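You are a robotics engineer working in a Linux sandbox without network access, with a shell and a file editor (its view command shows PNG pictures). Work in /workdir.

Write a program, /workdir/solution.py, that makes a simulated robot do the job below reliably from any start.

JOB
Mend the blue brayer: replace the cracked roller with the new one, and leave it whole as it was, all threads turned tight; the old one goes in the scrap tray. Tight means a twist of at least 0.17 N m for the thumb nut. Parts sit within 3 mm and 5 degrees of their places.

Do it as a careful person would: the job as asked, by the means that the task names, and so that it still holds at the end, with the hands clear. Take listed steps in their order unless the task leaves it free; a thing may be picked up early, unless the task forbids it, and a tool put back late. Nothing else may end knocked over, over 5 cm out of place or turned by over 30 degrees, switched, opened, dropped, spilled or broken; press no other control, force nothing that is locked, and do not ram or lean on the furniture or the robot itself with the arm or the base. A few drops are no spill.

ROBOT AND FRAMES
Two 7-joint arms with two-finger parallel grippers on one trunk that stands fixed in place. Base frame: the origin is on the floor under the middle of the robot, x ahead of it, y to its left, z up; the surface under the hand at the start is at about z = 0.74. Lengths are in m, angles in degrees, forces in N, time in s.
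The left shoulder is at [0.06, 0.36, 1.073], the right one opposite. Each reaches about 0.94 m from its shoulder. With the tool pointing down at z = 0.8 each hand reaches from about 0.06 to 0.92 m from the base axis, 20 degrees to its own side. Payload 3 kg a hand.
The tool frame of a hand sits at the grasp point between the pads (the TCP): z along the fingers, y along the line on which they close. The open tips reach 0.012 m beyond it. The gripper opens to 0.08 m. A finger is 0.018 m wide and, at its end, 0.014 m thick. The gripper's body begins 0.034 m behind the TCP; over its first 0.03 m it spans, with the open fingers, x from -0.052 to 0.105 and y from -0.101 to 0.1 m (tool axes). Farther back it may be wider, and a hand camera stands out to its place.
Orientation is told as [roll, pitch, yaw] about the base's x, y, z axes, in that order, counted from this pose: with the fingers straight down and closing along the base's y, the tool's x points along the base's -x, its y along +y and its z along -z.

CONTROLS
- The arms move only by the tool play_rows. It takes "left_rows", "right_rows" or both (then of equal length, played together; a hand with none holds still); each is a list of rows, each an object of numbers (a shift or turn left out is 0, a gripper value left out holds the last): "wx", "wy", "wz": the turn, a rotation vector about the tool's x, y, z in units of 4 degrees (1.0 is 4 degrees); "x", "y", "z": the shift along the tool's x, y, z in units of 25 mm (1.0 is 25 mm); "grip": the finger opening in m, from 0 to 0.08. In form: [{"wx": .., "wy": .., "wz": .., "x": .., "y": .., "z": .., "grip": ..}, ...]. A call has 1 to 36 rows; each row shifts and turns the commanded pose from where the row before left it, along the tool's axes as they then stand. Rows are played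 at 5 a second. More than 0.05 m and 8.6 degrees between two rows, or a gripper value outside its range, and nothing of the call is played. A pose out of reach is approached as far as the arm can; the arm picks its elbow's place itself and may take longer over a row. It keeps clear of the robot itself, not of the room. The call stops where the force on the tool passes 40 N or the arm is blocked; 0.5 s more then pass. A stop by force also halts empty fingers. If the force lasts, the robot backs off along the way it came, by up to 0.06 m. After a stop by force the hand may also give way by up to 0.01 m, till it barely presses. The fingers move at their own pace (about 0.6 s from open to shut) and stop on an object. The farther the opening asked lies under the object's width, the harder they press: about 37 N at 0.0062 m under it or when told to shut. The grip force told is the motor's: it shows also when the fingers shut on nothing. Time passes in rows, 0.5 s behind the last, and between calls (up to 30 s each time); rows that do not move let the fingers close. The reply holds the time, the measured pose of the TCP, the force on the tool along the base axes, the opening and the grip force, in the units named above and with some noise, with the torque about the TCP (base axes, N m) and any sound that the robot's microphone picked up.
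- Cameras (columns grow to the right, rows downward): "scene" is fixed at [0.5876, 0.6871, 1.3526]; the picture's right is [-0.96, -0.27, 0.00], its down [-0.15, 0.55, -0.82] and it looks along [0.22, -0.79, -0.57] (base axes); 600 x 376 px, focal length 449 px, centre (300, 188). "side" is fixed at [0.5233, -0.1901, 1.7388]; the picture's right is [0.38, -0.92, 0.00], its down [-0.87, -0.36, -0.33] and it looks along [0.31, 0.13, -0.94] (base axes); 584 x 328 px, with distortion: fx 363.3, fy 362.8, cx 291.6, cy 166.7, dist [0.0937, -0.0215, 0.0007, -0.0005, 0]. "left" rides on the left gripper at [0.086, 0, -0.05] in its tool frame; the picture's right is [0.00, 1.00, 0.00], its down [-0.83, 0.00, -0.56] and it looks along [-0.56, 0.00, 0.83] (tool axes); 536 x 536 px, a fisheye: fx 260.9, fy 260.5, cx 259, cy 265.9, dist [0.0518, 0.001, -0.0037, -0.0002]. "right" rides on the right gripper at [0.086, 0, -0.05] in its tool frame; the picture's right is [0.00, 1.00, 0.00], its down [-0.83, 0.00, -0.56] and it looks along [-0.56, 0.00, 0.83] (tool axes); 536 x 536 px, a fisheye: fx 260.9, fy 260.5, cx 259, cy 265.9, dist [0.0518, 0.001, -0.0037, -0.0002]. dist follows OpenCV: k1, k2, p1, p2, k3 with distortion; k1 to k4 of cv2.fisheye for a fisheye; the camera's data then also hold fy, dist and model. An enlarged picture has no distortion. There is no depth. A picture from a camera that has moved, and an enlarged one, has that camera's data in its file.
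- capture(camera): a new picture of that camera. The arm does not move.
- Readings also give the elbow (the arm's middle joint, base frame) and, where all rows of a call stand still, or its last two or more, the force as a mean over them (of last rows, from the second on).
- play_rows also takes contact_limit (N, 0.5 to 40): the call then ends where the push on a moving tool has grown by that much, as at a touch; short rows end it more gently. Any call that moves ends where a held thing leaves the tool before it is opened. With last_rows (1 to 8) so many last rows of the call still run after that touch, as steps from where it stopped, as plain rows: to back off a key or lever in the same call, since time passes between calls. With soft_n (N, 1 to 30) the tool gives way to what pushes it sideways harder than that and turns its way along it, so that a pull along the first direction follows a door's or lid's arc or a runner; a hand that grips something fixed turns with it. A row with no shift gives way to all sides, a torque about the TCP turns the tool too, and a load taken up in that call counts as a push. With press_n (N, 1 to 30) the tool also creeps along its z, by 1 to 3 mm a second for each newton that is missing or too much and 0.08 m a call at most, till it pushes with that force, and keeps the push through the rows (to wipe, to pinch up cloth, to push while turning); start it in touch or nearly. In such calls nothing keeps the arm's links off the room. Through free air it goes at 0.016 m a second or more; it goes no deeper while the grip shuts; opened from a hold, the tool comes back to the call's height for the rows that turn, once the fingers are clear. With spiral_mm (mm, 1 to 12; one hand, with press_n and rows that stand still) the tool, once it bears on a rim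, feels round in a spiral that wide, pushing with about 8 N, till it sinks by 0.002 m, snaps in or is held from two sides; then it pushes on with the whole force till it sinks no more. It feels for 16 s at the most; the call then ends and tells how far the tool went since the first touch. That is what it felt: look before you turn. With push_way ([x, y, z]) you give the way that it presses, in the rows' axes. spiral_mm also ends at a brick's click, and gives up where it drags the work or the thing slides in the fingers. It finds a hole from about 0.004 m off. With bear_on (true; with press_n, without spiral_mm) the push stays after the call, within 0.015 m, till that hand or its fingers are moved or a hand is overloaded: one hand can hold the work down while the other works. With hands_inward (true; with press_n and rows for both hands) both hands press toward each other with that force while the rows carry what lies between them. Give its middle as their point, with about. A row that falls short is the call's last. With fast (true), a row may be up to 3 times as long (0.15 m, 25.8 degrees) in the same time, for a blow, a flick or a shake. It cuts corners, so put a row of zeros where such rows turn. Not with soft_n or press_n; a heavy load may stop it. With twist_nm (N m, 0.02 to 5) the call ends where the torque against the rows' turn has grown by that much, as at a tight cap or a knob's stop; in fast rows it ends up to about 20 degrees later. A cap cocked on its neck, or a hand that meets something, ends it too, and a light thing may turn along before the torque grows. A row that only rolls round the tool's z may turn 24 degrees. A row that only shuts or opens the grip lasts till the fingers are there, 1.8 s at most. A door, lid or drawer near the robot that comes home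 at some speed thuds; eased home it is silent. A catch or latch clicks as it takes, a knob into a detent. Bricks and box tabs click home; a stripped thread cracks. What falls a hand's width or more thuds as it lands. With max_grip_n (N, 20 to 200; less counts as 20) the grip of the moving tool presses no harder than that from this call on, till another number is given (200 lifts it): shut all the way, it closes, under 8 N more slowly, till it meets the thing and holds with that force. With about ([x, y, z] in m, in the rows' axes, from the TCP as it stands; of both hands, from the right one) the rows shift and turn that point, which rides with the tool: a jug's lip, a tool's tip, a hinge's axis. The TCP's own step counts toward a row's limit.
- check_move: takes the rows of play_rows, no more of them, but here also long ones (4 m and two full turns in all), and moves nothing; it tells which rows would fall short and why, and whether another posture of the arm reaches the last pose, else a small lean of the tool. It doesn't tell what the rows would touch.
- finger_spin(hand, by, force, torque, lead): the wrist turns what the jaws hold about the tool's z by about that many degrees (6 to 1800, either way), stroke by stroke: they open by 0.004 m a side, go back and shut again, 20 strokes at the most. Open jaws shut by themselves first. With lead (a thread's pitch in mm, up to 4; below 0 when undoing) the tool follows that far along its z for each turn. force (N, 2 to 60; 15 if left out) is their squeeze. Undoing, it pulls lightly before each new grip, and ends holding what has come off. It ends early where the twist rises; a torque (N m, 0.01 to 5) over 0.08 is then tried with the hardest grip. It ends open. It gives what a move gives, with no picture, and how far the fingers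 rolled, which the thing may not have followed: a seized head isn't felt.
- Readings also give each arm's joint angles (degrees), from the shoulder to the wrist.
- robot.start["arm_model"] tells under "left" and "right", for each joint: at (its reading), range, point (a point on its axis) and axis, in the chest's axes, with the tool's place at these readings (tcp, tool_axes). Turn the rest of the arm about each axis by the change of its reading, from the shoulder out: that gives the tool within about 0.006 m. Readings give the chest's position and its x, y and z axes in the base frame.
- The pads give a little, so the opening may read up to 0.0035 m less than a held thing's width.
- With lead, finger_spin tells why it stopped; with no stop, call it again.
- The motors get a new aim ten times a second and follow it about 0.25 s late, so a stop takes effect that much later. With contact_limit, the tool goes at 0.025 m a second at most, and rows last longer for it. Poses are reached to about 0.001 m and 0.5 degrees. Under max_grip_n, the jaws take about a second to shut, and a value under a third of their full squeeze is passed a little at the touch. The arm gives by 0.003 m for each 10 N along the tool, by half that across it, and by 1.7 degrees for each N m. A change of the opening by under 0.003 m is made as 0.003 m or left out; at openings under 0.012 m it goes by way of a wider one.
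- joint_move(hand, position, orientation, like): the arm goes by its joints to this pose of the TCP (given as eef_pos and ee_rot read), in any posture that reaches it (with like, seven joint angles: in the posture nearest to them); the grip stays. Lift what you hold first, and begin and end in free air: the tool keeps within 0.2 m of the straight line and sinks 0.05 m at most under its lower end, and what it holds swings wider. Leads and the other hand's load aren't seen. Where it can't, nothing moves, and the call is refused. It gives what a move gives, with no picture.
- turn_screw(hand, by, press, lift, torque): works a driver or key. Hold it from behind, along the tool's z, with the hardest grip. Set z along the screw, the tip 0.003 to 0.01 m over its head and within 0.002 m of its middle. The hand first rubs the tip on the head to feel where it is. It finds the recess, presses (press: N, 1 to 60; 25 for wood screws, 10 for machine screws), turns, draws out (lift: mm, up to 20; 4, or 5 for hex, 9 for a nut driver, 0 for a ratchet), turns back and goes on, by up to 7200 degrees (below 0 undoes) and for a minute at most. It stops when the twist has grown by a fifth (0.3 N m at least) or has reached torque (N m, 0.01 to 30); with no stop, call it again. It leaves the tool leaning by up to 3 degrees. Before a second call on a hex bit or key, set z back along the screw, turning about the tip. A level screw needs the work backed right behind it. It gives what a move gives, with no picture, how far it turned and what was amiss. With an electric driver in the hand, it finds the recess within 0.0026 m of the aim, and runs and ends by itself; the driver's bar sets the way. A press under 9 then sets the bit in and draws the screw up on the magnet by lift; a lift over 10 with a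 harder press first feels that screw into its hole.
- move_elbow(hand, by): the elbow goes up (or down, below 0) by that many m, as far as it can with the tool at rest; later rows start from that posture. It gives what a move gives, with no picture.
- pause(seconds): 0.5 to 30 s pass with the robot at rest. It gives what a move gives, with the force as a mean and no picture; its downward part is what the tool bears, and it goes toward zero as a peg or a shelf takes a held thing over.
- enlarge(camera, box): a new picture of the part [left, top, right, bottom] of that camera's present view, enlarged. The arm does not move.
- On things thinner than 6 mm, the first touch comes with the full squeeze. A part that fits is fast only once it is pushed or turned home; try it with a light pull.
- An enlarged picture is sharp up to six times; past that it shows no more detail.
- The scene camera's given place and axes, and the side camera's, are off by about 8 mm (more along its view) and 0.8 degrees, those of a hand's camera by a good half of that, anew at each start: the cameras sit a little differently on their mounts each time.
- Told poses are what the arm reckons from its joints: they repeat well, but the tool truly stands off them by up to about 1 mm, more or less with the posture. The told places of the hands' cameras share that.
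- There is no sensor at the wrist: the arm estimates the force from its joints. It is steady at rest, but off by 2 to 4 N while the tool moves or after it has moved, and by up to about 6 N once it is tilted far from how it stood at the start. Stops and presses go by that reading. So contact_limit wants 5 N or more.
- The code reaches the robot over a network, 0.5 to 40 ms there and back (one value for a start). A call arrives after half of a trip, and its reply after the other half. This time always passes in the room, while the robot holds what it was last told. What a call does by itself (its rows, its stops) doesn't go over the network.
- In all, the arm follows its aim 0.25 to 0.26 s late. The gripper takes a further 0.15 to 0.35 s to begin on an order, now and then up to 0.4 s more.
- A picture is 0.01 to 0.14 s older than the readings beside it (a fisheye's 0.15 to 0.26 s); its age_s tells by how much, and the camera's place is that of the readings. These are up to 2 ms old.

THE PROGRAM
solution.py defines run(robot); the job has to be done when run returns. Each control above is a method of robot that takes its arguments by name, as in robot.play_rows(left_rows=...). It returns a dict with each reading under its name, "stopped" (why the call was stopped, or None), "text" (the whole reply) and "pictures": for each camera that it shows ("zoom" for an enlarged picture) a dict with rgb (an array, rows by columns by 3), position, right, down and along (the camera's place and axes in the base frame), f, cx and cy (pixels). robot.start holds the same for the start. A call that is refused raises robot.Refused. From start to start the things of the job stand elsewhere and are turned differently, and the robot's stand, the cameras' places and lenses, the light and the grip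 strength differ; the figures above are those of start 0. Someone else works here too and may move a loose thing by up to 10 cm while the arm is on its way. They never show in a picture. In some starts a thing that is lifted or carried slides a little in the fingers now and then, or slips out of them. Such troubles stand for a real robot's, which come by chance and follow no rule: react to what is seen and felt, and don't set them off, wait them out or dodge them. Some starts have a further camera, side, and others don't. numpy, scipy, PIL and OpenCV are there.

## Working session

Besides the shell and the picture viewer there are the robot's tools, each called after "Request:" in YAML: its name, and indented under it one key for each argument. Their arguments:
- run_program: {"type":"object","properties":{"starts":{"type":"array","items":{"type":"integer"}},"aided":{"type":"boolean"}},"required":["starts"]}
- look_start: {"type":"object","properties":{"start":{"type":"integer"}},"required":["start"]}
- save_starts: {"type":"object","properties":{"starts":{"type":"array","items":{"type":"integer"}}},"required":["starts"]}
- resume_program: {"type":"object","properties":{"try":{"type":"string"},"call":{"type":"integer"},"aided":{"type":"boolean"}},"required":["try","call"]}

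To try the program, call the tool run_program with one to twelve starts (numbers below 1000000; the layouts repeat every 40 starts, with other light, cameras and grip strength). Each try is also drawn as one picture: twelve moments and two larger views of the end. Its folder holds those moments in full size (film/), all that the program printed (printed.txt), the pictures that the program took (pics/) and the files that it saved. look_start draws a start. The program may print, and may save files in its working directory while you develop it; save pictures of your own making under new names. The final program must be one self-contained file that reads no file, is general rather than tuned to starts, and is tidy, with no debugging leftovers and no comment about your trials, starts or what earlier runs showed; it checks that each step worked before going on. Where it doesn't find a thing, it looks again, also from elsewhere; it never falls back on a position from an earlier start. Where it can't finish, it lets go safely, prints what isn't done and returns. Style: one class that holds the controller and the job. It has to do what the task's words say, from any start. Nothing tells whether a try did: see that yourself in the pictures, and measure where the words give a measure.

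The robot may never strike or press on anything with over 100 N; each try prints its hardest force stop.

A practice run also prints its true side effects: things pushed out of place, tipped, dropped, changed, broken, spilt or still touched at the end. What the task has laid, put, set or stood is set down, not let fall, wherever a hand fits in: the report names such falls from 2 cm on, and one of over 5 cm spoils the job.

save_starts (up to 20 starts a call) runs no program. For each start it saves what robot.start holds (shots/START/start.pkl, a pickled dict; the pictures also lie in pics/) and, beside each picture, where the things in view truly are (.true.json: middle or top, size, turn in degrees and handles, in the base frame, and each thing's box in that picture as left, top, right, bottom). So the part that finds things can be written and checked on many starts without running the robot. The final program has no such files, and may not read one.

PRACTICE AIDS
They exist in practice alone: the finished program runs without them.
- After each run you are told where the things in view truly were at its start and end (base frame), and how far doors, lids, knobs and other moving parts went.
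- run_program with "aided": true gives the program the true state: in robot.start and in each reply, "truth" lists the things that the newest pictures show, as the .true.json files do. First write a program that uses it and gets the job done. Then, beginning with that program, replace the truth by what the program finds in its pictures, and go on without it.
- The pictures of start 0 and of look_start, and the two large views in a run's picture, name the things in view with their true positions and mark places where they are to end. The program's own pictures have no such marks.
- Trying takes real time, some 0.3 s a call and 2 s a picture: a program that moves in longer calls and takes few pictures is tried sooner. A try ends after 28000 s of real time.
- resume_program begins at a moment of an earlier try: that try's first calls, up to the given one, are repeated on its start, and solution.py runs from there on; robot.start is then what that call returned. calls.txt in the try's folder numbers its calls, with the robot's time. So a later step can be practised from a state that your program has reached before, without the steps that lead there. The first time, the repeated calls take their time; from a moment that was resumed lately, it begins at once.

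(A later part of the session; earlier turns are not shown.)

```bash
cd /workdir/src; cat geo.py; cat parts.py
```

```text
"""Mends the brayer: swaps its cracked roller for the new one and puts the old one in the scrap tray.

The left hand steadies the brayer by its handle while the right one works on it. Things are found in the hand
cameras' pictures by their colours and outlines, and are looked at again just before each grip and each fitting.
Places are 4 x 4 matrices in the base frame, in m; the sizes of parts are given in mm.
"""
import collections
import functools
import itertools
import math
import operator
from types import SimpleNamespace

import cv2
import numpy as np
from numpy.linalg import inv as inverse
from scipy.ndimage import maximum_filter, maximum_filter1d, minimum_filter, uniform_filter1d
from scipy.optimize import least_squares
from scipy.spatial.transform import Rotation

TABLE = 0.74
DOWN = np.diag([-1.0, 1.0, -1.0])       # tool axes when roll, pitch and yaw are all zero
CORNERS = np.array([(x, y, z) for x in (-1, 1) for y in (-1, 1) for z in (-1, 1)])


# ---------------------------------------------------------------- poses

def pose(position=(0, 0, 0), axes=np.eye(3)):
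    out = np.eye(4)
    out[:3, :3], out[:3, 3] = axes, position
    return out


def turn(axis, degrees):
    return pose(axes=Rotation.from_euler(axis, degrees, degrees=True).as_matrix())


def flat(x, y, yaw, z=TABLE):
    return pose((x, y, z)) @ turn("z", yaw)


def upright(position, yaw):
    """A tool pose with the fingers straight down."""
    return pose(position) @ turn("z", yaw) @ pose(axes=DOWN)


def raised(a, height):
    return pose((0, 0, height)) @ a


def sliding(about, shift):
    """The motion on the table by x and y with a turn by yaw about the place of a pose."""
    return pose(about[:3, 3]) @ flat(*shift, 0) @ pose(-about[:3, 3])


def backed(tool, length):
    return tool @ pose((0, 0, -length))


def carry(a, points):
    return np.asarray(points, float) @ a[:3, :3].T + a[:3, 3]


def nudge(a, step):
    """The pose shifted and turned along its own axes (three lengths, a rotation vector)."""
    return a @ pose(step[:3], Rotation.from_rotvec(step[3:]).as_matrix())


def offset(a, b):
    """The step that nudge needs to get from a to b."""
    d = inverse(a) @ b
    return np.r_[d[:3, 3], Rotation.from_matrix(d[:3, :3]).as_rotvec()]


def apart(a, b):
    """How far two poses differ, in m and in degrees."""
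    step = offset(a, b)
    return np.linalg.norm(step[:3]), math.degrees(np.linalg.norm(step[3:]))


def yaw_of(a):
    return math.degrees(math.atan2(a[1, 0], a[0, 0]))


def wrap(degrees):
    return (degrees + 180) % 360 - 180


# ---------------------------------------------------------------- shapes made of boxes and rods

def box(x0, x1, y0, y1, z0, z1, axis=None):
    lo, hi = np.minimum([x0, y0, z0], [x1, y1, z1]), np.maximum([x0, y0, z0], [x1, y1, z1])
    return SimpleNamespace(mid=(lo + hi) / 2000, half=(hi - lo) / 2000, axis=axis)


def rod(axis, start, end, radius, a=0.0, b=0.0):
    """A cylinder along the axis 0, 1 or 2; a and b are its other two coordinates."""
    spans = [(a - radius, a + radius), (b - radius, b + radius)]
    spans.insert(axis, (start, end))
    return box(*spans[0], *spans[1], *spans[2], axis=axis)


def pair(x0, x1, *rest):
    return [box(x0, x1, *rest), box(-x0, -x1, *rest)]


def shifted(solids, place):
    return [SimpleNamespace(mid=s.mid + place[:3, 3], half=s.half, axis=s.axis) for s in solids]


def distance(solids, points):
    """Signed distance from each point to the nearest solid."""
    best = np.full(points.shape[:-1], np.inf)
    for s in solids:
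        rel = np.abs(points - s.mid)
        if s.axis is None:
            gaps = rel - s.half
        else:
            i, j = (s.axis + 1) % 3, (s.axis + 2) % 3
            gaps = np.stack([rel[..., s.axis] - s.half[s.axis], np.hypot(rel[..., i], rel[..., j]) - s.half[i]], -1)
        best = np.minimum(best, np.linalg.norm(np.maximum(gaps, 0), axis=-1) + np.minimum(gaps.max(-1), 0))
    return best


def hidden(solids, points, eye):
    """Which points have a solid between them and the eye."""
    ray = eye - points
    ray = np.where(np.abs(ray) < 1e-9, 1e-9, ray)
    out = np.zeros(len(points), bool)
    for s in solids:
        rel = points - s.mid
        t0, t1 = (-s.half - rel) / ray, (s.half - rel) / ray
        enter, leave = np.minimum(t0, t1).max(1), np.maximum(t0, t1).min(1)
        if s.axis is not None:
            across = [(s.axis + 1) % 3, (s.axis + 2) % 3]
            p, d = rel[:, across], ray[:, across]
            a, b = (d * d).sum(1), (p * d).sum(1)
            disc = b * b - a * ((p * p).sum(1) - s.half[across[0]] ** 2)
            root = np.sqrt(np.maximum(disc, 0))
            enter, leave = np.maximum(enter, (-b - root) / a), np.minimum(leave, (-b + root) / a)
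        out |= (leave > np.maximum(enter, 0)) & (enter < 1)
    return out


def rim(s, side, pitch):
    """Points round one end of a rod, with the two directions that lead out of it there."""
    i, j = (s.axis + 1) % 3, (s.axis + 2) % 3
    angles = np.linspace(0, 2 * np.pi, max(12, int(2 * np.pi * s.half[i] / pitch)), endpoint=False)
    radial = np.outer(np.cos(angles), np.eye(3)[i]) + np.outer(np.sin(angles), np.eye(3)[j])
    axial = np.tile(side * np.eye(3)[s.axis], (len(angles), 1))
    return s.mid + radial * s.half[i] + axial * s.half[s.axis], radial, axial


def along(s, axis, pitch):
    count = max(1, round(2 * s.half[axis] / pitch))
    return s.mid + np.outer((np.arange(count) + 0.5) / count * 2 - 1, np.eye(3)[axis] * s.half[axis])


def shape(solids, holes=(), pitch=0.0025):
    """A rigid part: its solids, and points along its sharp outer edges and round its holes' mouths."""
    edges = []
    for s in solids:
        if s.axis is not None:
            edges += [rim(s, side, pitch) for side in (-1, 1)]
            continue
        for axis in range(3):
            line = along(s, axis, pitch)
            for a, b in ((-1, -1), (-1, 1), (1, -1), (1, 1)):
                n1, n2 = a * np.eye(3)[(axis + 1) % 3], b * np.eye(3)[(axis + 2) % 3]
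                edges.append((line + (n1 + n2) * s.half, np.tile(n1, (len(line), 1)), np.tile(n2, (len(line), 1))))
    points, n1, n2 = (np.concatenate(c) for c in zip(*edges))
    free = np.all([distance(solids, points + 3e-4 * n) > 0 for n in (n1 + n2, n1 - n2, n2 - n1)], axis=0)
    edges = [(points[free], n1[free], n2[free])] + [rim(s, side, pitch / 2) for s in holes for side in (-1, 1)]
    points, n1, n2 = (np.concatenate(c) for c in zip(*edges))
    bounds = box(*1000 * np.c_[points.min(0), points.max(0)].ravel())
    return SimpleNamespace(solids=solids, points=points, tangents=np.cross(n1, n2), outward=n1 + n2, pitch=pitch,
                           bounds=bounds, radius=np.linalg.norm(bounds.half))


def gap_between(a, at_a, b, at_b):
    """The least distance between two placed shapes; exact only where it is under 4 cm."""
    least = 0.04
    if math.dist(carry(at_a, a.bounds.mid), carry(at_b, b.bounds.mid)) > a.radius + b.radius + least:
        return least
    for one, other, relation in ((a, b, inverse(at_b) @ at_a), (b, a, inverse(at_a) @ at_b)):
        points = carry(relation, one.points)
        points = points[np.all(np.abs(points - other.bounds.mid) < other.bounds.half + least, axis=1)]
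        if len(points):
            least = min(least, distance(other.solids, points).min())
    return least


def outline(part, eye):
    """The edge and silhouette points of a part that an eye (in the part's axes) can see, with tangents."""
    groups = [(part.points, part.tangents, part.outward)]
    for s in part.solids:
        if s.axis is None:
            continue
        axial = np.eye(3)[s.axis]
        to_eye = (eye - s.mid) * (1 - axial)
        span, radius = np.linalg.norm(to_eye), s.half[(s.axis + 1) % 3]
        if span > 1.5 * radius:
            line = along(s, s.axis, part.pitch)
            for side in (-1, 1):
                n = (radius * to_eye + side * math.sqrt(span ** 2 - radius ** 2) * np.cross(axial, to_eye)) / span ** 2
                groups.append((line + radius * n, np.tile(axial, (len(line), 1)), np.tile(n, (len(line), 1))))
    points, tangents, outward = (np.concatenate(c) for c in zip(*groups))
    seen = ~hidden(part.solids, points + 1.5e-4 * outward, eye)
    return points[seen], tangents[seen]


# ---------------------------------------------------------------- pictures

def project(lens, points):
    """Pixels of points given in the camera's axes (right, down, along)."""
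    x, y, z = points[..., 0], points[..., 1], points[..., 2]
    if lens.get("model") == "fisheye":
        r = np.hypot(x, y) + 1e-12
        angle = np.arctan2(r, z)
        scale = angle * np.polyval([*lens["dist"][::-1], 1], angle ** 2) / r
    else:
        scale = 1 / np.maximum(z, 1e-4)
    return np.stack([lens["cx"] + lens["f"] * x * scale, lens["cy"] + lens.get("fy", lens["f"]) * y * scale], -1)


def sample(image, pixels):
    grid = pixels.reshape(-1, pixels.shape[-2], 2).astype(np.float32)
    out = cv2.remap(image, grid, None, cv2.INTER_LINEAR, borderMode=cv2.BORDER_REPLICATE)
    return out.reshape(*pixels.shape[:-1], *image.shape[2:])
from geo import *

# ---------------------------------------------------------------- the hand and the things on the table

HAND_SOLIDS = [box(-21, 21, -102, 102, -110, -33), box(-53, -29, -18, 18, -83, -45), rod(2, -270, -110, 47)]
HAND = shape(HAND_SOLIDS + [box(76, 113, -18, 18, -87, -48), box(21, 76, -18, 18, -100, -70)], pitch=0.008)


@functools.lru_cache(maxsize=None)
def jaws(millimetres):
    """The two fingers at this opening."""
    half, solids = millimetres / 2, []
    for side in (-1, 1):
        solids += [box(-10, 10, side * half, side * (half + 15), -12, 12.5),
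                   box(-11, 11, side * (half + 4), side * (half + 28), -34, -10)]
    return shape(solids, pitch=0.005)


# The brayer's axes: the origin on the table midway between the studs, x along the roller, y along the handle.
FRAME = [box(-65, 65, -12.6, 12.6, 22, 36), *pair(53.3, 65, -37.4, -12.6, 17, 36),
         *pair(53.3, 65, -46.3, -37.4, 17, 27), *pair(53.3, 65, -57.5, -46.3, 17, 36),
         *pair(53.5, 64.7, -56.5, -45, 0, 17), *pair(53.5, 64.7, 0.3, 11, 0, 22),
         rod(2, 36, 51.8, 3, -50), rod(2, 36, 51.8, 3, 50), rod(1, 12.6, 30.7, 8, 0, 27.4)]
HANDLE = [rod(1, 30.7, 142, 13.7, 0, 27.4)]
ROLLER = shape([rod(0, -49.5, 49.5, 21.9), rod(0, -51, 51, 20.5), rod(0, -64, 64, 3.4)])
KEEPER = shape([box(-64.8, 64.8, -12.7, 12.4, 0, 5.1), *pair(53.3, 64.8, -56.7, -12.7, 0, 5.1),
                box(-12.9, 12.9, -10.4, 2.6, 5.1, 19.7)], [rod(2, 0, 5.1, 3.4, -50), rod(2, 0, 5.1, 3.4, 50)])
NUT = shape([rod(2, 6.5, 15, 12.75), rod(2, 15, 16, 11.7), rod(2, 0, 6.5, 8.4)], [rod(2, 0, 16, 3.3)], 0.0012)
CRADLE = shape([box(-65, 65, -63, 63, 0, 6), *pair(53.3, 65, -63, 63, 6, 27), *pair(53.3, 65, -63, -44.5, 27, 36),
                *pair(53.3, 65, -35.5, 35.5, 27, 36), *pair(53.3, 65, 44.5, 63, 27, 36)])
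TRAY = shape([box(-88, 88, -58, 58, 0, 4), *pair(87, 90, -57, 57, 0, 30), box(-87, 87, 57, 60, 0, 30),
              box(-87, 87, -60, -57, 0, 30)], pitch=0.004)
BOARD = shape([box(0, 2, -210, 210, 0, 297)], pitch=0.005)

ROLLER_RADIUS = 0.0219
HANDLE_WIDTH = 0.0278
HOLD = pose((0, 0.12, 0.0195)) @ turn("x", -14) @ upright((0, 0, 0), -90)     # the left tool, deep over the handle
HOLD_LOOK = upright((0, 0.09, 0.105), -90)                                    # and where it looks before that
NUT_ON_SIDE = pose((-0.008, 0, 0.01275)) @ turn("y", 90)
NUT_ON_HEAD = pose((0, 0, 0.016)) @ turn("y", 180)
NUT_LEVEL = 0.022           # height of the right tool over a nut's seat while it turns the nut
STROKE = 120                # degrees that a nut is turned between two grips
FREE_RISE = 0.006           # a nut that has left its thread rests this high over its seat
STROKES_TO_FREE = 19
LYING = (4, 4, 0, 0, 0, 3)  # how far off, in mm and degrees, a first find of something flat on the table may be


def grip(point, yaw, lean, depth):
    """A tool pose in a part's axes that stops short of the point by depth, leaning about its closing line."""
    return backed(upright(point, yaw) @ turn("y", lean), depth)


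def patch(weight, solid):
    """Points on a flat box and just round it, weighted so that they sum up how its colour stands out."""
    wide = solid.half > 0
    inner = np.stack(np.meshgrid(*[np.linspace(-h, h, 7) if h else [0.0] for h in solid.half]), -1).reshape(-1, 3)
    border = inner[np.any(np.abs(inner[:, wide]) > 0.99 * solid.half[wide], axis=1)]
    outer = border / np.maximum(solid.half, 1e-9) * (solid.half + 0.012)
    weights = np.r_[np.full(len(inner), weight / len(inner)), np.full(len(outer), -weight / len(outer))]
    return np.c_[solid.mid + np.r_[0.85 * inner, outer], weights]


def thing(name, part, bulk=None, tint=1.0, patches=(), period=360, rest=np.eye(4), spins=(np.eye(4),),
          slack=LYING, lies=(), **more):
    """Something on the table.

    part is the outline that pictures show, bulk what is to be kept clear of, tint how much bluer than the table its
    patches are. It lies in the pose rest, looks alike after period degrees, and is as good after any of its spins.
    A part that has fallen may have come to rest in any of its lies.
    """
    return SimpleNamespace(name=name, part=part, bulk=shape(bulk or part.solids, pitch=0.006), tint=tint, period=period,
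                           patches=np.concatenate([np.zeros((0, 4)), *(patch(*p) for p in patches)]), rest=rest,
                           spins=spins, slack=slack, lies=lies, place=None, mounted=False, fallen=False, room=0.0015, **more)


def roller(name, tint):
    """The first grips are those that also suit the brayer, where the hand leans away from the bar."""
    return thing(name, ROLLER, tint=tint, patches=[(1, box(-51, 51, -22, 22, 0, 0))], period=180,
                 rest=pose((0, 0, ROLLER_RADIUS)), slack=(4, 4, 4, 0, 3, 3), width=0.043, opening=0.056,
                 lies=[turn("y", tilt) for tilt in (0, -18, 18)], fallen_slack=(4, 4, 5, 0, 7, 4),
                 spins=[turn("x", roll) @ turn("z", yaw) for roll in (0, -6, 6, -12, 12, -19, 19, -27, 27) for yaw in (0, 180)],
                 grips=[grip((x, 0, 0), 0, lean, 0.006) for lean in (0, -15, 15, -24, 30, 40) for x in (0, -0.02, 0.02, -0.036, 0.036)],
                 seat=pose((0, -0.042, 0.031)), seat_spin=turn("x", 25), seat_grips=3, hovers=(0.034, 0.013), sunk=0.0025)


def lug_grips(height):
    return [grip((0, -0.004, height + 0.0125), yaw, lean, 0.008) for lean in (0, -18, 18, 35) for yaw in (90, 270)]


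WHOLE_GRIPS = lug_grips(0.036)      # on the brayer: by the keeper's lug while that is fast, else by the handle's root
OPENED_GRIPS = [grip((0, 0.045, 0.0274), yaw, lean, 0.003) for lean in (0, -18, 18) for yaw in (90, 270)]
ON_ROLLER = [grip((0, 0, ROLLER_RADIUS + abs(lean) / 6500), 0, lean, 0.012) for lean in (0, -22, 22, 35)]     # tips on its top
AXLE_OPENING = 0.016
AXLE_GRIPS = [grip((math.copysign(0.068, lean), 0, 0.0055), 0, lean, 0) for lean in (26, 32, 38, 46, -29)]


def keeper():
    return thing("keeper plate", KEEPER, tint=0.18, width=0.0253, opening=0.036, grips=lug_grips(0),
                 lies=[turn("xy", tilts) for tilts in ((0, 0), (18, 0), (-18, 0), (0, 15), (0, -15))], fallen_slack=(4, 4, 5, 7, 7, 4),
                 patches=[(0.6, box(-65, 65, -12, 12, 5, 5)), *((0.2, arm) for arm in pair(54, 64, -56, -26, 5, 5))],
                 seat=pose((0, 0, 0.036)), seat_spin=np.eye(4), seat_grips=1, hovers=(0.026, 0.0185), sunk=0.0025)


def nut(name, x, first_yaw):
    """first_yaw is where a stroke begins, in the brayer's axes, so that the right hand stays clear of the left."""
    return thing(name, NUT, tint=-0.3, patches=[(1, box(-9, 9, -9, 9, 12, 12))], period=1, width=0.024, opening=0.036,
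                 slack=(4, 4, 0, 0, 0, 0), tight_rise=0.0, fallen_slack=(3, 3, 3, 8, 8, 0),
                 lies=[np.eye(4), NUT_ON_HEAD, *(turn("z", yaw) @ NUT_ON_SIDE for yaw in range(0, 360, 30))],
                 spins=[turn("z", yaw) for yaw in range(0, 360, 30)], first_yaw=first_yaw,
                 grips=[grip((0, 0, 0.011), 0, lean, depth) for lean, depth in ((0, 0.0105), (-15, 0.008), (30, 0.008))],
                 seat=pose((x, 0, 0.041)), seat_spin=turn("z", 90), seat_grips=1, hovers=(0.02, 0.013), sunk=0.008)


def brayer():
    """Its height seems uncertain till the cameras are calibrated on it."""
    return thing("brayer", shape(FRAME), slack=(4, 4, 5, 0, 0, 3), tint=0.18, width=0.026, opening=0.036,
                 patches=[(0.5, box(-65, 65, -64, 6, 36, 36)), (-0.3, box(-11, 11, 50, 140, 27, 27)),
                          *((-0.15, top) for top in pair(40, 60, -10, 10, 52, 52))])


def fixtures():
    return (thing("instruction board", BOARD, [box(-3, 40, -225, 225, -10, 305)], 0.15,
                  [(1, box(0, 0, -210, 210, 0, 40))], rest=turn("y", 27), slack=(4, 15, 3, 1, 0.5, 2)),
            thing("scrap tray", TRAY, tint=-0.25, patches=[(1, box(-90, 90, -60, 60, 15, 15))], period=180),
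            thing("roller cradle", CRADLE, period=180))
```

```bash
cd /workdir/src; cat fit.py find.py plan.py
```

```text
from geo import *

DRAWS = np.random.default_rng(0).normal(size=(4000, 6)) * np.linspace(0, 1, 4000)[:, None] ** 0.2


def edge_image(rgb):
    """Brightness and two colour differences, lightly smoothed."""
    mix = np.float32([[0.33, 0.34, 0.33], [1, -1, 0], [0.5, 0.5, -1]])
    return cv2.GaussianBlur(cv2.transform((rgb.astype(np.float32) / 255) ** 0.7, mix), (0, 0), 0.8)


def in_picture(view, points):
    """Which points of the room this view shows, behind none of its screens."""
    local = carry(inverse(view.camera), points)
    pixels = project(view.lens, local)
    seen = np.all((pixels > 4) & (pixels < np.array(view.rgb.shape[1::-1]) - 5), axis=1)
    seen &= local[:, 2] > 0.52 * np.linalg.norm(local, axis=1)
    for solids, at in view.screens:
        seen[seen] = ~hidden(solids, carry(inverse(at), points[seen]), (inverse(at) @ view.camera)[:3, 3])
    return seen


def in_sight(view, part, place):
    """The part's outline points that this view shows, with their tangents, in the part's axes."""
    points, tangents = outline(part, (inverse(place) @ view.camera)[:3, 3])
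    seen = in_picture(view, carry(place, points))
    return points[seen], tangents[seen]


def trace(view, points, tangents, pivot, local):
    """Pixels and normals of an outline, pixels per metre, and its motion along the normals as the pivot is nudged."""
    def pixels_of(step, where):
        return project(view.lens, carry(inverse(view.camera) @ nudge(pivot, step) @ local, where))

    pixels = pixels_of(np.zeros(6), points)
    way = pixels_of(np.zeros(6), points + 1e-4 * tangents) - pixels
    normal = way[:, ::-1] * [1, -1] / (np.linalg.norm(way, axis=1, keepdims=True) + 1e-12)
    slope = np.stack([((pixels_of(step, points) - pixels) * normal).sum(1) for step in 1e-5 * np.eye(6)], 1) / 1e-5
    scale = view.lens["f"] / np.linalg.norm(carry(pivot @ local, points) - view.camera[:3, 3], axis=1)
    return pixels, normal, scale, slope


def edges_across(view, pixels, normal, reach):
    """For each point, the offsets and strengths of the picture's edges along its normal."""
    steps = np.arange(-reach - 2, reach + 3)
    line = pixels[:, None] + steps[:, None] * normal[:, None]
    side = normal[:, None, ::-1] * [1.5, -1.5]
    before, middle, after = (sample(view.image, line + k * side) for k in (-1, 0, 1))
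    profile = (before + middle + after) / 3
    across = np.linalg.norm(profile[:, 2:] - profile[:, :-2], axis=-1) / 2
    lengthwise = np.linalg.norm(after - before, axis=-1)[:, 2:-2] / 3
    a, b, c = across[:, :-2], across[:, 1:-1], across[:, 2:]
    peak = (b > a) & (b >= c) & (b > 2 * lengthwise)
    offsets = steps[2:-2] + np.where(peak, (a - c) / np.where(peak, 2 * (a - 2 * b + c), 1), 0)
    return offsets, peak * b ** 2 / (b ** 2 + 0.015 ** 2)


def hunt(views, part, pivot, local, slack, width):
    """A few distinct nudges within the slack that lay most of the outline on edges."""
    steps, total, count = DRAWS * slack, np.zeros(len(DRAWS)), 1
    for view in views:
        points, tangents = in_sight(view, part, pivot @ local)
        every = 1 + len(points) // 300
        if len(points) >= 8:
            pixels, normal, scale, slope = trace(view, points[::every], tangents[::every], pivot, local)
            moves = np.clip(np.round(np.einsum("dk,nk->dn", steps, slope)), -150, 150).astype(int)
            reach = np.abs(moves).max() + 1
            strength = edges_across(view, pixels, normal, reach)[1]
            near = max(1, round(0.7 * width * np.median(scale)))
            strength = uniform_filter1d(maximum_filter1d(strength, 2 * near + 1, axis=1), 2 * near + 1, axis=1)
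            total += every * strength[np.arange(len(pixels)), moves + reach].sum(1)
            count += len(points)
    merit, best = total / count - 0.004 * (DRAWS ** 2).sum(1), []
    for _ in range(3):
        best.append(steps[merit.argmax()])
        merit[np.linalg.norm((steps - best[-1]) * [1, 1, 1, 0.03, 0.03, 0.03], axis=1) < 2.5 * width] = -1
    return best


def polish(views, part, pivot, local, slack, width, step):
    """Draws the outline onto the nearest edges; gives the nudge and the share of the outline that lies on edges."""
    prior = 1 / slack ** 2
    for stage, spread in enumerate(np.geomspace(width, 0.00025, 9)):
        if stage % 5 == 0:
            shown = [(view, *in_sight(view, part, nudge(pivot, step) @ local)) for view in views]
        matrix, vector, support = np.diag(prior), -prior * step, [np.zeros(10)]
        for view, points, tangents in shown:
            if len(points) >= 8:
                pixels, normal, scale, slope = trace(view, points, tangents, nudge(pivot, step), local)
                sigma = np.maximum(spread * scale, 0.7)[:, None]
                offsets, strength = edges_across(view, pixels, normal, int(min(2.5 * sigma.max(), 40)) + 1)
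                pull = strength * np.exp(-0.5 * (offsets / sigma) ** 2)
                total = pull.sum(1)
                weight = total / (total + 0.3) / (3 * sigma[:, 0]) ** 2
                matrix = matrix + slope.T @ (slope * weight[:, None])
                vector = vector + slope.T @ ((pull * offsets).sum(1) / (total + 1e-9) * weight)
                support.append((strength * (np.abs(offsets) < 2.2 * sigma)).max(1))
        step = step + np.linalg.solve(matrix, vector)
    return step, float(np.concatenate(support).mean())


def fit(views, part, place, slack, pivot=None):
    """The place at which the part's outline best meets the pictures' edges, and the share of it that does.

    slack holds the likely errors of the given place along and about the pivot's axes, in mm and degrees.
    """
    pivot = place if pivot is None else pivot
    local = inverse(pivot) @ place
    slack = np.r_[np.array(slack[:3]) / 1000, np.radians(slack[3:])] + 1e-6
    width = np.clip(0.3 * slack[:3].max(), 0.0006, 0.002)
    starts = [np.zeros(6)] + hunt(views, part, pivot, local, slack, width)
    results = [polish(views, part, pivot, local, slack, width, step) for step in starts]
    step, share = max(results, key=lambda r: r[1] - 0.002 * ((r[0] / slack) ** 2).sum())
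    return nudge(pivot, step) @ local, share


def agree(seen, part, place, known):
    """The one place on the table, and the correction of the camera, that bring several sightings of a part to agree.

    seen holds each sighting's views and the place that they gave; known is the correction made before.
    """
    sights = []
    for views, own in seen:
        for view in views:
            points = in_sight(view, part, own)[0][::10]
            if len(points):
                sights.append((view.camera, points, carry(inverse(view.camera) @ own, points), len(views)))

    def unpack(x):
        return place @ flat(x[0] / 1000, x[1] / 1000, x[2], 0), nudge(np.eye(4), x[3:] / 1000)

    def misses(x):
        at, correction = unpack(x)
        out = [offset(np.eye(4), known @ correction) / (0.005, 0.005, 0.005, 0.01, 0.01, 0.01)]
        for camera, points, theirs, shared in sights:
            ours = carry(inverse(camera @ correction) @ at, points)
            miss = ours * (np.linalg.norm(theirs, axis=1) / np.linalg.norm(ours, axis=1))[:, None] - theirs
            out.append(miss.ravel() / 0.0003 * math.sqrt(8 / len(points) / shared))
        return np.concatenate(out)

    return unpack(least_squares(misses, np.zeros(9)).x)
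from fit import *

CELL = 0.003
GROUND = np.stack(np.meshgrid(np.arange(0.3, 1.26, CELL), np.arange(-0.72, 0.72, CELL), indexing="ij"), -1)
GROUND = np.dstack([GROUND, np.full(GROUND.shape[:2], TABLE)])


def plan_view(view):
    """The picture laid on the table: its brightness and blueness against the table's, and its edges' directions."""
    pixels = project(view.lens, carry(inverse(view.camera), GROUND))
    fine = sample(view.image, cv2.resize(pixels, None, fx=2, fy=2))
    gx, gy = (cv2.Sobel(fine, cv2.CV_32F, *order, scale=1 / 8) for order in ((0, 1), (1, 0)))
    edges = np.dstack([(gy * gy - gx * gx).sum(-1), -2 * (gx * gy).sum(-1)])
    power = np.linalg.norm(edges, axis=-1)
    edges /= (np.maximum(power, 2 * cv2.GaussianBlur(power, (0, 0), 2.5)) + 0.01 ** 2)[..., None]
    edges = cv2.resize(cv2.GaussianBlur(edges, (0, 0), 1), None, fx=0.5, fy=0.5)
    seen = in_picture(view, GROUND.reshape(-1, 3)).reshape(GROUND.shape[:2])
    colour = np.log(sample(cv2.GaussianBlur(view.rgb.astype(np.float32), (0, 0), 1.5), pixels) + 8)
    span = np.linalg.norm(GROUND - view.camera[:3, 3] - 0.2 * view.camera[:3, 2], axis=-1)[seen]
    nearby = colour[seen][span < np.percentile(span, 25)]
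    colour -= np.median(nearby[nearby.sum(1) > np.percentile(nearby.sum(1), 40)], axis=0)
    return SimpleNamespace(camera=view.camera, seen=seen, edges=edges[..., 0] + 1j * edges[..., 1],
                           light=colour.mean(-1), blue=colour[..., 2] - colour[..., 0])


def search(plan, clear, item, where, yaws, level):
    """The likeliest places of a thing that lies at this level over the table, best first, each with its score.

    Only the clear cells of the plan view count, and the thing's origin has to be in one of the cells marked in where.
    """
    eye, patches = plan.camera[:3, 3], item.patches
    edges, tint = plan.edges * clear, np.clip(plan.blue / item.tint, -1, 1) * clear
    if len(patches):
        where = where & maximum_filter(tint > 0.6, 21)
    tile = max(8, int(0.26 * (eye[2] - TABLE) / CELL))
    cells, stride = np.argwhere(where), [where.shape[1], 1]
    turned = [(yaw, flat(0, 0, yaw, level) @ item.rest) for yaw in yaws]

    @functools.lru_cache(maxsize=None)
    def marks(way):
        points, tangents = outline(item.part, np.array(way) * 0.1)
        low = np.flatnonzero(carry(item.rest, points)[:, 2] < 0.06)
        low = low[::1 + len(low) // 200]
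        return len(low), np.r_[points[low], points[low] + 1e-3 * tangents[low], patches[:, :3]]

    found = []
    for key in np.unique(cells // tile, axis=0):
        mine = cells[np.all(cells // tile == key, axis=1)]
        centre = np.round(mine.mean(0)).astype(int)
        origin = GROUND[tuple(centre)]
        for yaw, lying in turned:
            way = (eye - origin) @ lying[:3, :3]
            count, points = marks(tuple(np.round(4 * way / np.linalg.norm(way))))
            points = carry(lying, points) + origin
            scale = (eye[2] - TABLE) / (eye[2] - points[:, 2])
            shadow = eye[:2] + (points[:, :2] - eye[:2]) * scale[:, None]
            runs = (shadow[count:2 * count] - shadow[:count]) @ [1, 1j]
            weights = np.conj(runs ** 2) / (np.abs(runs) + 1e-9) / np.abs(runs).sum()
            shifts = np.round((mine - centre) * scale.mean()).astype(int)
            at = np.round((shadow - GROUND[0, 0, :2]) / CELL).astype(int) @ stride + (shifts @ stride)[:, None]
            score = (2 * np.einsum("sn,n", edges.take(at[:, :count], mode="clip"), weights).real
                     + np.einsum("sn,n", tint.take(at[:, 2 * count:], mode="clip"), patches[:, 3]))
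            found.append((score.max(), *(origin[:2] + shifts[score.argmax()] * CELL / scale.mean()), yaw))
    kept = []
    for score, x, y, yaw in sorted(found, reverse=True):
        if len(kept) < 5 and all(math.hypot(x - k[1], y - k[2]) > 0.015 or abs(wrap(yaw - k[3])) > 20 for k in kept):
            kept.append((score, x, y, yaw))
    return [(score, flat(x, y, yaw, TABLE + level) @ item.rest) for score, x, y, yaw in kept]
from parts import *

# ---------------------------------------------------------------- the arms

SIDE = {"left": 1, "right": -1}
OTHER = {"left": "right", "right": "left"}
SHOULDER = {hand: np.array([0.06, 0.36 * side, 1.073]) for hand, side in SIDE.items()}
REST = {hand: upright((0.62, 0.48 * side, 0.95), 0) for hand, side in SIDE.items()}
POSTURE = [-12, 12, 0, 118, 0, 48, -12]        # the joints at rest, with the elbow straight up
LOOKOUTS = {hand: [upright((x, y * side, z), yaw * side) for x, y, z, yaw in (
    (0.70, 0.20, 1.0, 0), (0.66, 0.40, 0.98, 15), (0.72, 0.03, 0.99, -20), (0.62, 0.25, 0.93, 0), (0.72, 0.28, 0.93, -70))]
    for hand, side in SIDE.items()}
OUTLOOKS = {hand: [upright((0.6, y * side, 1.03), -15 * side) @ turn("y", -30) for y in (0.14, 0.3)]
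            for hand, side in SIDE.items()}          # the hand leans back, so that its camera shows the whole board
HOVER = 0.045               # the hand takes its last look this far from a grip
TRIES = 6

# A way to handle a part: grip is the tool's pose in the part's axes, tool its pose in the room.
Way = collections.namedtuple("Way", "hand grip cost tool", defaults=(None,))
by_cost = operator.attrgetter("cost")


def middle_yaw(hand, point):
    """The yaw at which the wrist is midway between its stops."""
    way = point - SHOULDER[hand]
    return math.degrees(math.atan2(way[1], way[0])) - 45 * SIDE[hand]


def lean_and_yaw(hand, tool):
    """The tool's lean as a rotation vector, and its yaw counted within the wrist's range."""
    up = -tool[:3, 2]
    sine = math.hypot(up[0], up[1])
    lean = np.array([-up[1], up[0], 0]) * math.atan2(sine, up[2]) / max(sine, 1e-9)
    yaw, middle = math.degrees(math.atan2(-tool[1, 0] - tool[0, 1], tool[1, 1] - tool[0, 0])), middle_yaw(hand, tool[:3, 3])
    return lean, middle + wrap(yaw - middle)


def wrist(hand, tool):
    """Where the forearm ends."""
    bend = backed(tool, 0.207)[:3, 3]
    across = SHOULDER[hand] - bend - ((SHOULDER[hand] - bend) @ tool[:3, 2]) * tool[:3, 2]
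    return bend + 0.088 * across / np.linalg.norm(across)


def stretch(hand, tool):
    return math.dist(SHOULDER[hand], wrist(hand, tool))


def arms_apart(tools, spare):
    """Whether, seen from above, each forearm stays as far from the other hand as the robot demands."""
    for hand in SIDE:
        forearm = np.linspace(wrist(hand, tools[hand]), SHOULDER[hand], 20)
        if np.linalg.norm((forearm - backed(tools[OTHER[hand]], 0.16)[:3, 3])[:, :2], axis=1).min() < 0.19 + spare:
            return False
    return True


def reaches(hand, tool, spare=0.0):
    return stretch(hand, tool) < 0.697 - spare and abs(lean_and_yaw(hand, tool)[1] - middle_yaw(hand, tool[:3, 3])) < 145


def awkwardness(hand, tool):
    lean, yaw = lean_and_yaw(hand, tool)
    return (0.6 * np.linalg.norm(lean) + abs(yaw - middle_yaw(hand, tool[:3, 3]) - 45 * SIDE[hand]) / 1500
            + 10 * max(stretch(hand, tool) - 0.675, 0))


def plain_ways(hands, grips):
    return [Way(hand, g, 5 * abs(g[0, 3])) for hand in hands for g in grips]


def seat_ways(part):
    """The ways in which the right hand can fit a part."""
    return plain_ways(["right"], part.grips[:part.seat_grips])


def line(hand, a, b, step):
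    """Tool poses from a, not included, straight to b, no two farther apart than one row may take."""
    (lean0, yaw0), (lean1, yaw1) = lean_and_yaw(hand, a), lean_and_yaw(hand, b)
    swing = abs(yaw1 - yaw0) + math.degrees(np.linalg.norm(lean1 - lean0))
    count = max(1, math.ceil(max(apart(a, b)[0] / step, swing / 8) - 1e-6))
    return [pose(a[:3, 3] + t * (b[:3, 3] - a[:3, 3]), Rotation.from_rotvec(lean0 + t * (lean1 - lean0)).as_matrix())
            @ upright((0, 0, 0), yaw0 + t * (yaw1 - yaw0)) for t in np.arange(1, count + 1) / count]


def row(a, b):
    step = offset(a, b)
    return dict(zip(("x", "y", "z", "wx", "wy", "wz"), np.r_[step[:3] / 0.025, np.degrees(step[3:]) / 4].tolist()))


def rolls(degrees, step=24):
    """Rows that add so many degrees to the yaw of an upright tool."""
    count = math.ceil(abs(degrees) / step)
    return [{"wz": -degrees / count / 4} for _ in range(count)]


def hand_bodies(tool, opening):
    return [(HAND, tool), (jaws(round(1000 * opening)), tool)]


def lowest(bodies):
    """Height of the lowest point of these placed shapes over the table."""
    return min((body.points @ at[2, :3]).min() + at[2, 3] for body, at in bodies) - TABLE


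def least_gap(bodies, others):
    return min((gap_between(*body, *other) for body in bodies for other in others), default=0.04)
```

```bash
cd /workdir/src; sed -n 1,330p main.py
```

```text
from find import *
from parts import *
from plan import *


class Mender:
    """Drives both arms through the job and keeps track of where everything is."""

    def __init__(self, robot):
        self.robot, self.readings = robot, dict(robot.start)
        self.lens, self.eye = {}, {}
        self.correction = {hand: np.eye(4) for hand in SIDE}        # how each hand's camera truly sits on its mount
        self.table = {"front": 0.45, "right": -0.6}
        self.board, self.tray, self.cradle = fixtures()
        self.brayer, self.keeper = brayer(), keeper()
        self.old, self.new = roller("cracked roller", 0.2), roller("new roller", 0.55)
        self.nuts = [nut("near thumb nut", -0.05, 5), nut("far thumb nut", 0.05, 55)]
        self.parts = [self.old, self.new, self.keeper, *self.nuts]
        self.things = [self.board, self.tray, self.brayer, *self.parts, self.cradle]
        for part in (self.old, self.keeper, *self.nuts):
            self.mount(part, True)
        self.load = self.carrier = self.grasp = None                # what is carried, by which hand, its place in it
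        self.steadied = False                                       # the left hand holds the brayer's handle
        self.home = self.bench = None                               # where the brayer was found, where it is mended

    # ------------------------------------------------------------ readings and motion

    def call(self, control, **arguments):
        reply = getattr(self.robot, control)(**arguments)
        self.readings.update(reply)
        if self.load:
            self.load.place = self.tool(self.carrier) @ self.grasp
        return reply

    def tool(self, hand):
        turned = Rotation.from_euler("xyz", self.readings[hand + "_ee_rot"], degrees=True)
        return pose(self.readings[hand + "_eef_pos"], turned.as_matrix() @ DOWN)

    def gap(self, hand):
        return self.readings[hand + "_finger_gap"]

    def play(self, hand, rows, **options):
        """Plays the rows and tells why they were stopped, if they were. A steadying hand gets rows that stand still."""
        for first in range(0, len(rows), 36):
            some = rows[first:first + 36]
            still = {"left_rows": [{}] * len(some)} if self.steadied else {}
            stopped = self.call("play_rows", **{**still, hand + "_rows": some}, **options)["stopped"]
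            if stopped:
                return stopped
        return None

    def glide(self, hand, goals, step, **options):
        """Goes in straight lines through the goals."""
        path = [self.tool(hand)]
        for goal in goals:
            path += line(hand, path[-1], goal, step)
        return self.play(hand, [row(a, b) for a, b in zip(path, path[1:])], **options)

    def steer(self, hand, goal):
        """Makes a short move as exactly as the arm can."""
        for _ in range(3):
            shift, angle = apart(self.tool(hand), goal)
            if (shift < 0.0004 and angle < 0.3) or self.glide(hand, [goal], 0.008):
                break

    def ease(self, hand, goal):
        """Goes slowly to the goal or till something bears; tells how far short it ended."""
        for _ in range(2):
            stopped = self.glide(hand, [goal], 0.004, contact_limit=9)
            short = apart(self.tool(hand), goal)[0]
            if not stopped or short < 0.0025 or self.slipped():
                break
        return short

    def set_jaws(self, hand, opening):
        if abs(self.gap(hand) - opening) > 0.0025:
            self.play(hand, [{"grip": opening}])

    def route(self, hand, goal):
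        """Tool poses that lead to the goal, no higher than is needed to clear what lies on the way."""
        others = self.obstacles(self.load) + hand_bodies(self.tool(OTHER[hand]), self.gap(OTHER[hand]))
        path = [self.tool(hand)] + line(hand, self.tool(hand), goal, 0.015 if self.load else 0.04)
        if self.load:
            path[1:-1] = [raised(tool, min(path[0][2, 3], goal[2, 3]) - tool[2, 3]) for tool in path[1:-1]]
        levels = []
        for tool in path:
            for lift in np.arange(0, 0.25, 0.004):
                bodies = hand_bodies(raised(tool, lift), self.gap(hand))
                if self.load:
                    bodies.append((self.load.bulk, raised(tool, lift) @ self.grasp))
                if lowest(bodies) > 0.009 and least_gap(bodies, others) > (0.007 if self.load else 0.012):
                    break
            else:
                raise RuntimeError(f"the {hand} hand finds no free way")
            levels.append(tool[2, 3] + lift)
        path = [raised(tool, level - tool[2, 3]) for tool, level in zip(path, maximum_filter1d(levels, 3))]
        return [*path, goal]

    def follow(self, hand, goal):
        """Moves one hand through free air. False if its load slips out."""
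        for _ in range(3):
            if apart(self.tool(hand), goal)[0] < 0.004 and apart(self.tool(hand), goal)[1] < 2:
                return True
            stopped = self.glide(hand, self.route(hand, goal), 0.016 if self.load else 0.048)
            if self.slipped():
                return False
            if stopped:
                self.glide(hand, [raised(self.tool(hand), 0.02)], 0.01)
        if apart(self.tool(hand), goal)[0] > 0.004:
            raise RuntimeError(f"the {hand} hand is held up on its way")
        return True

    def swivel(self, hand):
        return abs(self.readings[hand + "_joint angles"][2])

    def rest(self, hand):
        """Takes a hand out of the way and sets its elbow upright, which strays as the arm moves about."""
        self.follow(hand, REST[hand])
        if self.swivel(hand) > 15:
            self.call("joint_move", hand=hand, position=REST[hand][:3, 3].tolist(), orientation=[0, 0, 0], like=POSTURE)

    def travel(self, hand, goal):
        """Moves one hand with the other out of the way. False if its load slips out."""
        if not self.load and not self.steadied:
            self.rest(OTHER[hand])
        if not self.load and self.swivel(hand) > 50:
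            self.rest(hand)
        return self.follow(hand, goal)

    def slipped(self):
        return bool(self.load) and self.gap(self.carrier) < self.load.width - 0.005

    def free_hands(self):
        return [self.carrier] if self.load else ["right"] if self.steadied else ["right", "left"]

    # ------------------------------------------------------------ seeing

    def as_view(self, hand, picture):
        camera = pose(picture["position"], np.c_[picture["right"], picture["down"], picture["along"]])
        fingers = [(HAND_SOLIDS + jaws(round(1000 * self.gap(h))).solids, self.tool(h)) for h in SIDE]
        return SimpleNamespace(lens=picture, rgb=picture["rgb"], image=edge_image(picture["rgb"]),
                               camera=camera @ self.correction[hand], fingers=fingers, screens=fingers)

    def capture(self, hand):
        self.call("pause", seconds=0.5)
        view = self.as_view(hand, self.call("capture", camera=hand)["pictures"][hand])
        self.lens[hand] = view.lens
        self.eye[hand] = inverse(self.tool(hand)) @ view.camera
        return view

    def look(self, hand, points):
        """Enlarged pictures of these points: several, where they spread too wide for one."""
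        self.call("pause", seconds=0.5)
        size = self.lens[hand]["rgb"].shape[0] - 1
        pixels = project(self.lens[hand], carry(inverse(self.tool(hand) @ self.eye[hand]), points))
        groups, views = [np.clip(pixels, 0, size)], []
        while groups:
            group = groups.pop()
            middle, spread = (group.min(0) + group.max(0)) / 2, np.ptp(group, axis=0)
            if spread.max() > 240:
                beyond = group[:, spread.argmax()] > middle[spread.argmax()]
                groups += [group[beyond], group[~beyond]]
                continue
            half = max(spread.max() / 2 + 25, 50)
            middle = np.clip(middle, half, size - half)
            corners = [int(v) for v in (*(middle - half), *(middle + half))]
            views.append(self.as_view(hand, self.call("enlarge", camera=hand, box=corners)["pictures"]["zoom"]))
        return views

    def screen(self, views, item):
        """Notes in the views what may hide the item."""
        for view in views:
            view.screens = view.fingers + [(body.solids, at) for body, at in self.obstacles(item)]

    def match(self, views, item, slack, pivot=None):
        """Corrects the item's place from the views; tells whether they show it."""
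        self.screen(views, item)
        place, share = fit(views, item.part, item.place, slack, pivot)
        if share < 0.62:
            place, share = max((place, share), fit(views, item.part, item.place, 2.5 * np.array(slack), pivot),
                               key=lambda result: result[1])
        if share > 0.45:
            item.place = place
        return share > 0.45

    def observe(self, hand, item):
        return self.match(self.look(hand, carry(item.place, item.part.points)), item,
                          item.fallen_slack if item.fallen else item.slack)

    def candidates(self, view, plan, item, level):
        """Scored places where one picture may show the item, lying so high over the table."""
        eye = view.camera[:3, 3]
        lifted = GROUND + (eye - GROUND) * (level + 0.007) / (eye[2] - TABLE)
        clear = minimum_filter(in_picture(view, lifted.reshape(-1, 3)).reshape(plan.seen.shape), 3)
        where = maximum_filter(clear, 15) & (GROUND[..., 0] > self.table["front"]) & (GROUND[..., 0] < 1.08)
        where &= (GROUND[..., 1] > self.table["right"] - 0.1) & (GROUND[..., 1] < 0.55)
        if level:
            tops = [distance(body.solids, carry(inverse(at), GROUND + (0, 0, level))) for body, at in self.obstacles(item)]
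            where &= np.min(tops, axis=0) < 0.025
        step = math.degrees(0.0055 / item.part.bounds.half.max())
        yaws = np.arange(-50, 50, step) if item is self.board else np.arange(0, item.period, step)
        return search(plan, clear, item, where, yaws, level)

    def spot(self, hand, view, plan, item):
        """Searches one picture for the item, and confirms the find in enlarged ones."""
        self.screen([view], item)
        if item.fallen:
            return self.spot_fallen(hand, view, plan, item)
        finds = [(score, *fit([view], item.part, place, 1.5 * np.array(item.slack)))
                 for score, place in self.candidates(view, plan, item, 0) if score > (0.9 if len(item.patches) else 0.2)]
        for _, item.place, share in sorted(finds, key=lambda find: -find[0] - 2 * find[2])[:3]:
            if share > 0.5 if item is self.board else self.observe(hand, item):
                return True
        item.place = None
        return False

    def spot_fallen(self, hand, view, plan, item):
        """Searches one picture for a part that may lie on other things, and any way up."""
        finds = [find for level in (0, 0.022, 0.042) for find in self.candidates(view, plan, item, level)[:3]]
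        best = 0.55
        for score, place in sorted(finds, key=lambda find: -find[0])[:5]:
            if score > 0.7:
                views = self.look(hand, carry(place, item.part.points))
                self.screen(views, item)
                for lie in item.lies:
                    at, share = fit(views, item.part, place @ lie, 1.5 * np.array(item.fallen_slack))
                    at, share = fit(views, item.part, at, item.fallen_slack)
                    body = [(item.bulk, at)]
                    if share > best and abs(min(lowest(body), least_gap(body, self.obstacles(item)))) < 0.008:
                        item.place, best = at, share
        return item.place is not None

    def measure_table(self, plan):
        """Finds the table's near edge and its right one, or how far the picture shows that it goes."""
        top = minimum_filter(plan.seen & (plan.light > -0.55), 3)
        ahead = np.abs(GROUND[0, :, 1] - plan.camera[1, 3]) < 0.15
        self.table["front"] = np.median(GROUND[top[:, ahead].argmax(0), 0, 0])
        beside = np.abs(GROUND[:, 0, 0] - self.table["front"] - 0.15) < 0.1
        self.table["right"] = np.median(GROUND[0, top[beside].argmax(1), 1])

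    def survey(self, items, hands=None, lookouts=LOOKOUTS):
        """Looks for the items from one lookout after another till all are found."""
        for item in items:
            item.place = None
        for index in range(len(lookouts["right"])):
            for hand in hands or self.free_hands():
                missing = [item for item in items if item.place is None]
                lookout = lookouts[hand][index]
                if missing and self.hand_room(hand, lookout, 0.08) > 0.03:
                    self.travel(hand, lookout)
                    view = self.capture(hand)
                    plan = plan_view(view)
                    if lookout is LOOKOUTS["right"][0]:
                        self.measure_table(plan)
                    found = [item for item in missing if self.spot(hand, view, plan, item)]
                    for item in found[:-1]:         # what was found later may hide a part of these
                        self.observe(hand, item)

    def find(self, item, hands=None):
        """Looks for the item from all lookouts; a part that is not found upright on the table counts as fallen."""
        if item.fallen and self.steadied:
            self.release_brayer()
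        self.survey([item], hands)
        if item.place is None and item.lies and not item.fallen:
            item.fallen = True
            self.find(item)
        if item.place is None:
            raise RuntimeError(f"the {item.name} is nowhere to be seen")

    def confirm(self, hand, item):
        """Looks whether the item is where it should be; if not, it is found anew."""
        if self.observe(hand, item):
            return True
        self.find(item)
        return False

    def go_over(self, hand, point, turned):
        """Takes the hand as near as it gets to a pose over the point, turned so far from its wrist's middle."""
        above = point + (0, 0, 0.11)
        for back in np.arange(0, 0.4, 0.01):
            tool = upright(above + back * (SHOULDER[hand] - above), middle_yaw(hand, above) + turned)
            if reaches(hand, tool) and self.hand_room(hand, tool, self.gap(hand)) > 0.02:
                return self.travel(hand, tool)
        return False

    def look_closely(self, item):
        """Measures an item's place anew from close by."""
        hand = min(self.free_hands(), key=lambda hand: math.dist(SHOULDER[hand], item.place[:3, 3]))
        if self.go_over(hand, item.place[:3, 3], 0):
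            self.confirm(hand, item)

    def calibrate(self, hand):
        """Finds how the hand's camera sits on its mount, by looking at the brayer from three sides."""
        item, sides = self.brayer, []
        item.place = flat(*item.place[:2, 3], yaw_of(item.place))
        for turned in (-80, 0, 80):
            if self.go_over(hand, carry(item.place, (0, -0.02, 0)), turned):
                if hand not in self.lens:
                    self.capture(hand)
                sides.append(self.look(hand, carry(item.place, item.part.points)))
                self.screen(sides[-1], item)
        for slack in ((7, 7, 5, 1, 1, 3), (2, 2, 2, 0.7, 0.7, 1)):
            seen = [(views, *fit(views, item.part, item.place, slack)) for views in sides]
            seen = [(views, place) for views, place, share in seen if share > 0.45]
            if len(seen) < 2:
                return False
            place, correction = agree(seen, item.part, item.place, self.correction[hand])
            for view in (view for views in sides for view in views):
                view.camera = view.camera @ correction
            item.place, self.correction[hand] = place, self.correction[hand] @ correction
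            self.eye[hand] = self.eye[hand] @ correction
        return len(seen) == len(sides)

    def calibrate_surely(self, hand):
        for _ in range(3):
            if self.calibrate(hand):
                return
            self.find(self.brayer)
        raise RuntimeError(f"the {hand} camera does not show the brayer clearly")

    # ------------------------------------------------------------ planning

    def mount(self, part, mounted):
        """Counts a part as one with the brayer, or as a thing of its own."""
        part.mounted = mounted
        part.place = None if mounted else self.brayer.place @ part.seat
        solids = FRAME + [solid for p in self.parts if p.mounted for solid in shifted(p.part.solids, p.seat)]
        self.brayer.part, self.brayer.bulk = shape(solids), shape(solids + HANDLE, pitch=0.006)
        self.brayer.grips = WHOLE_GRIPS if all(p.mounted for p in self.nuts) else OPENED_GRIPS
```

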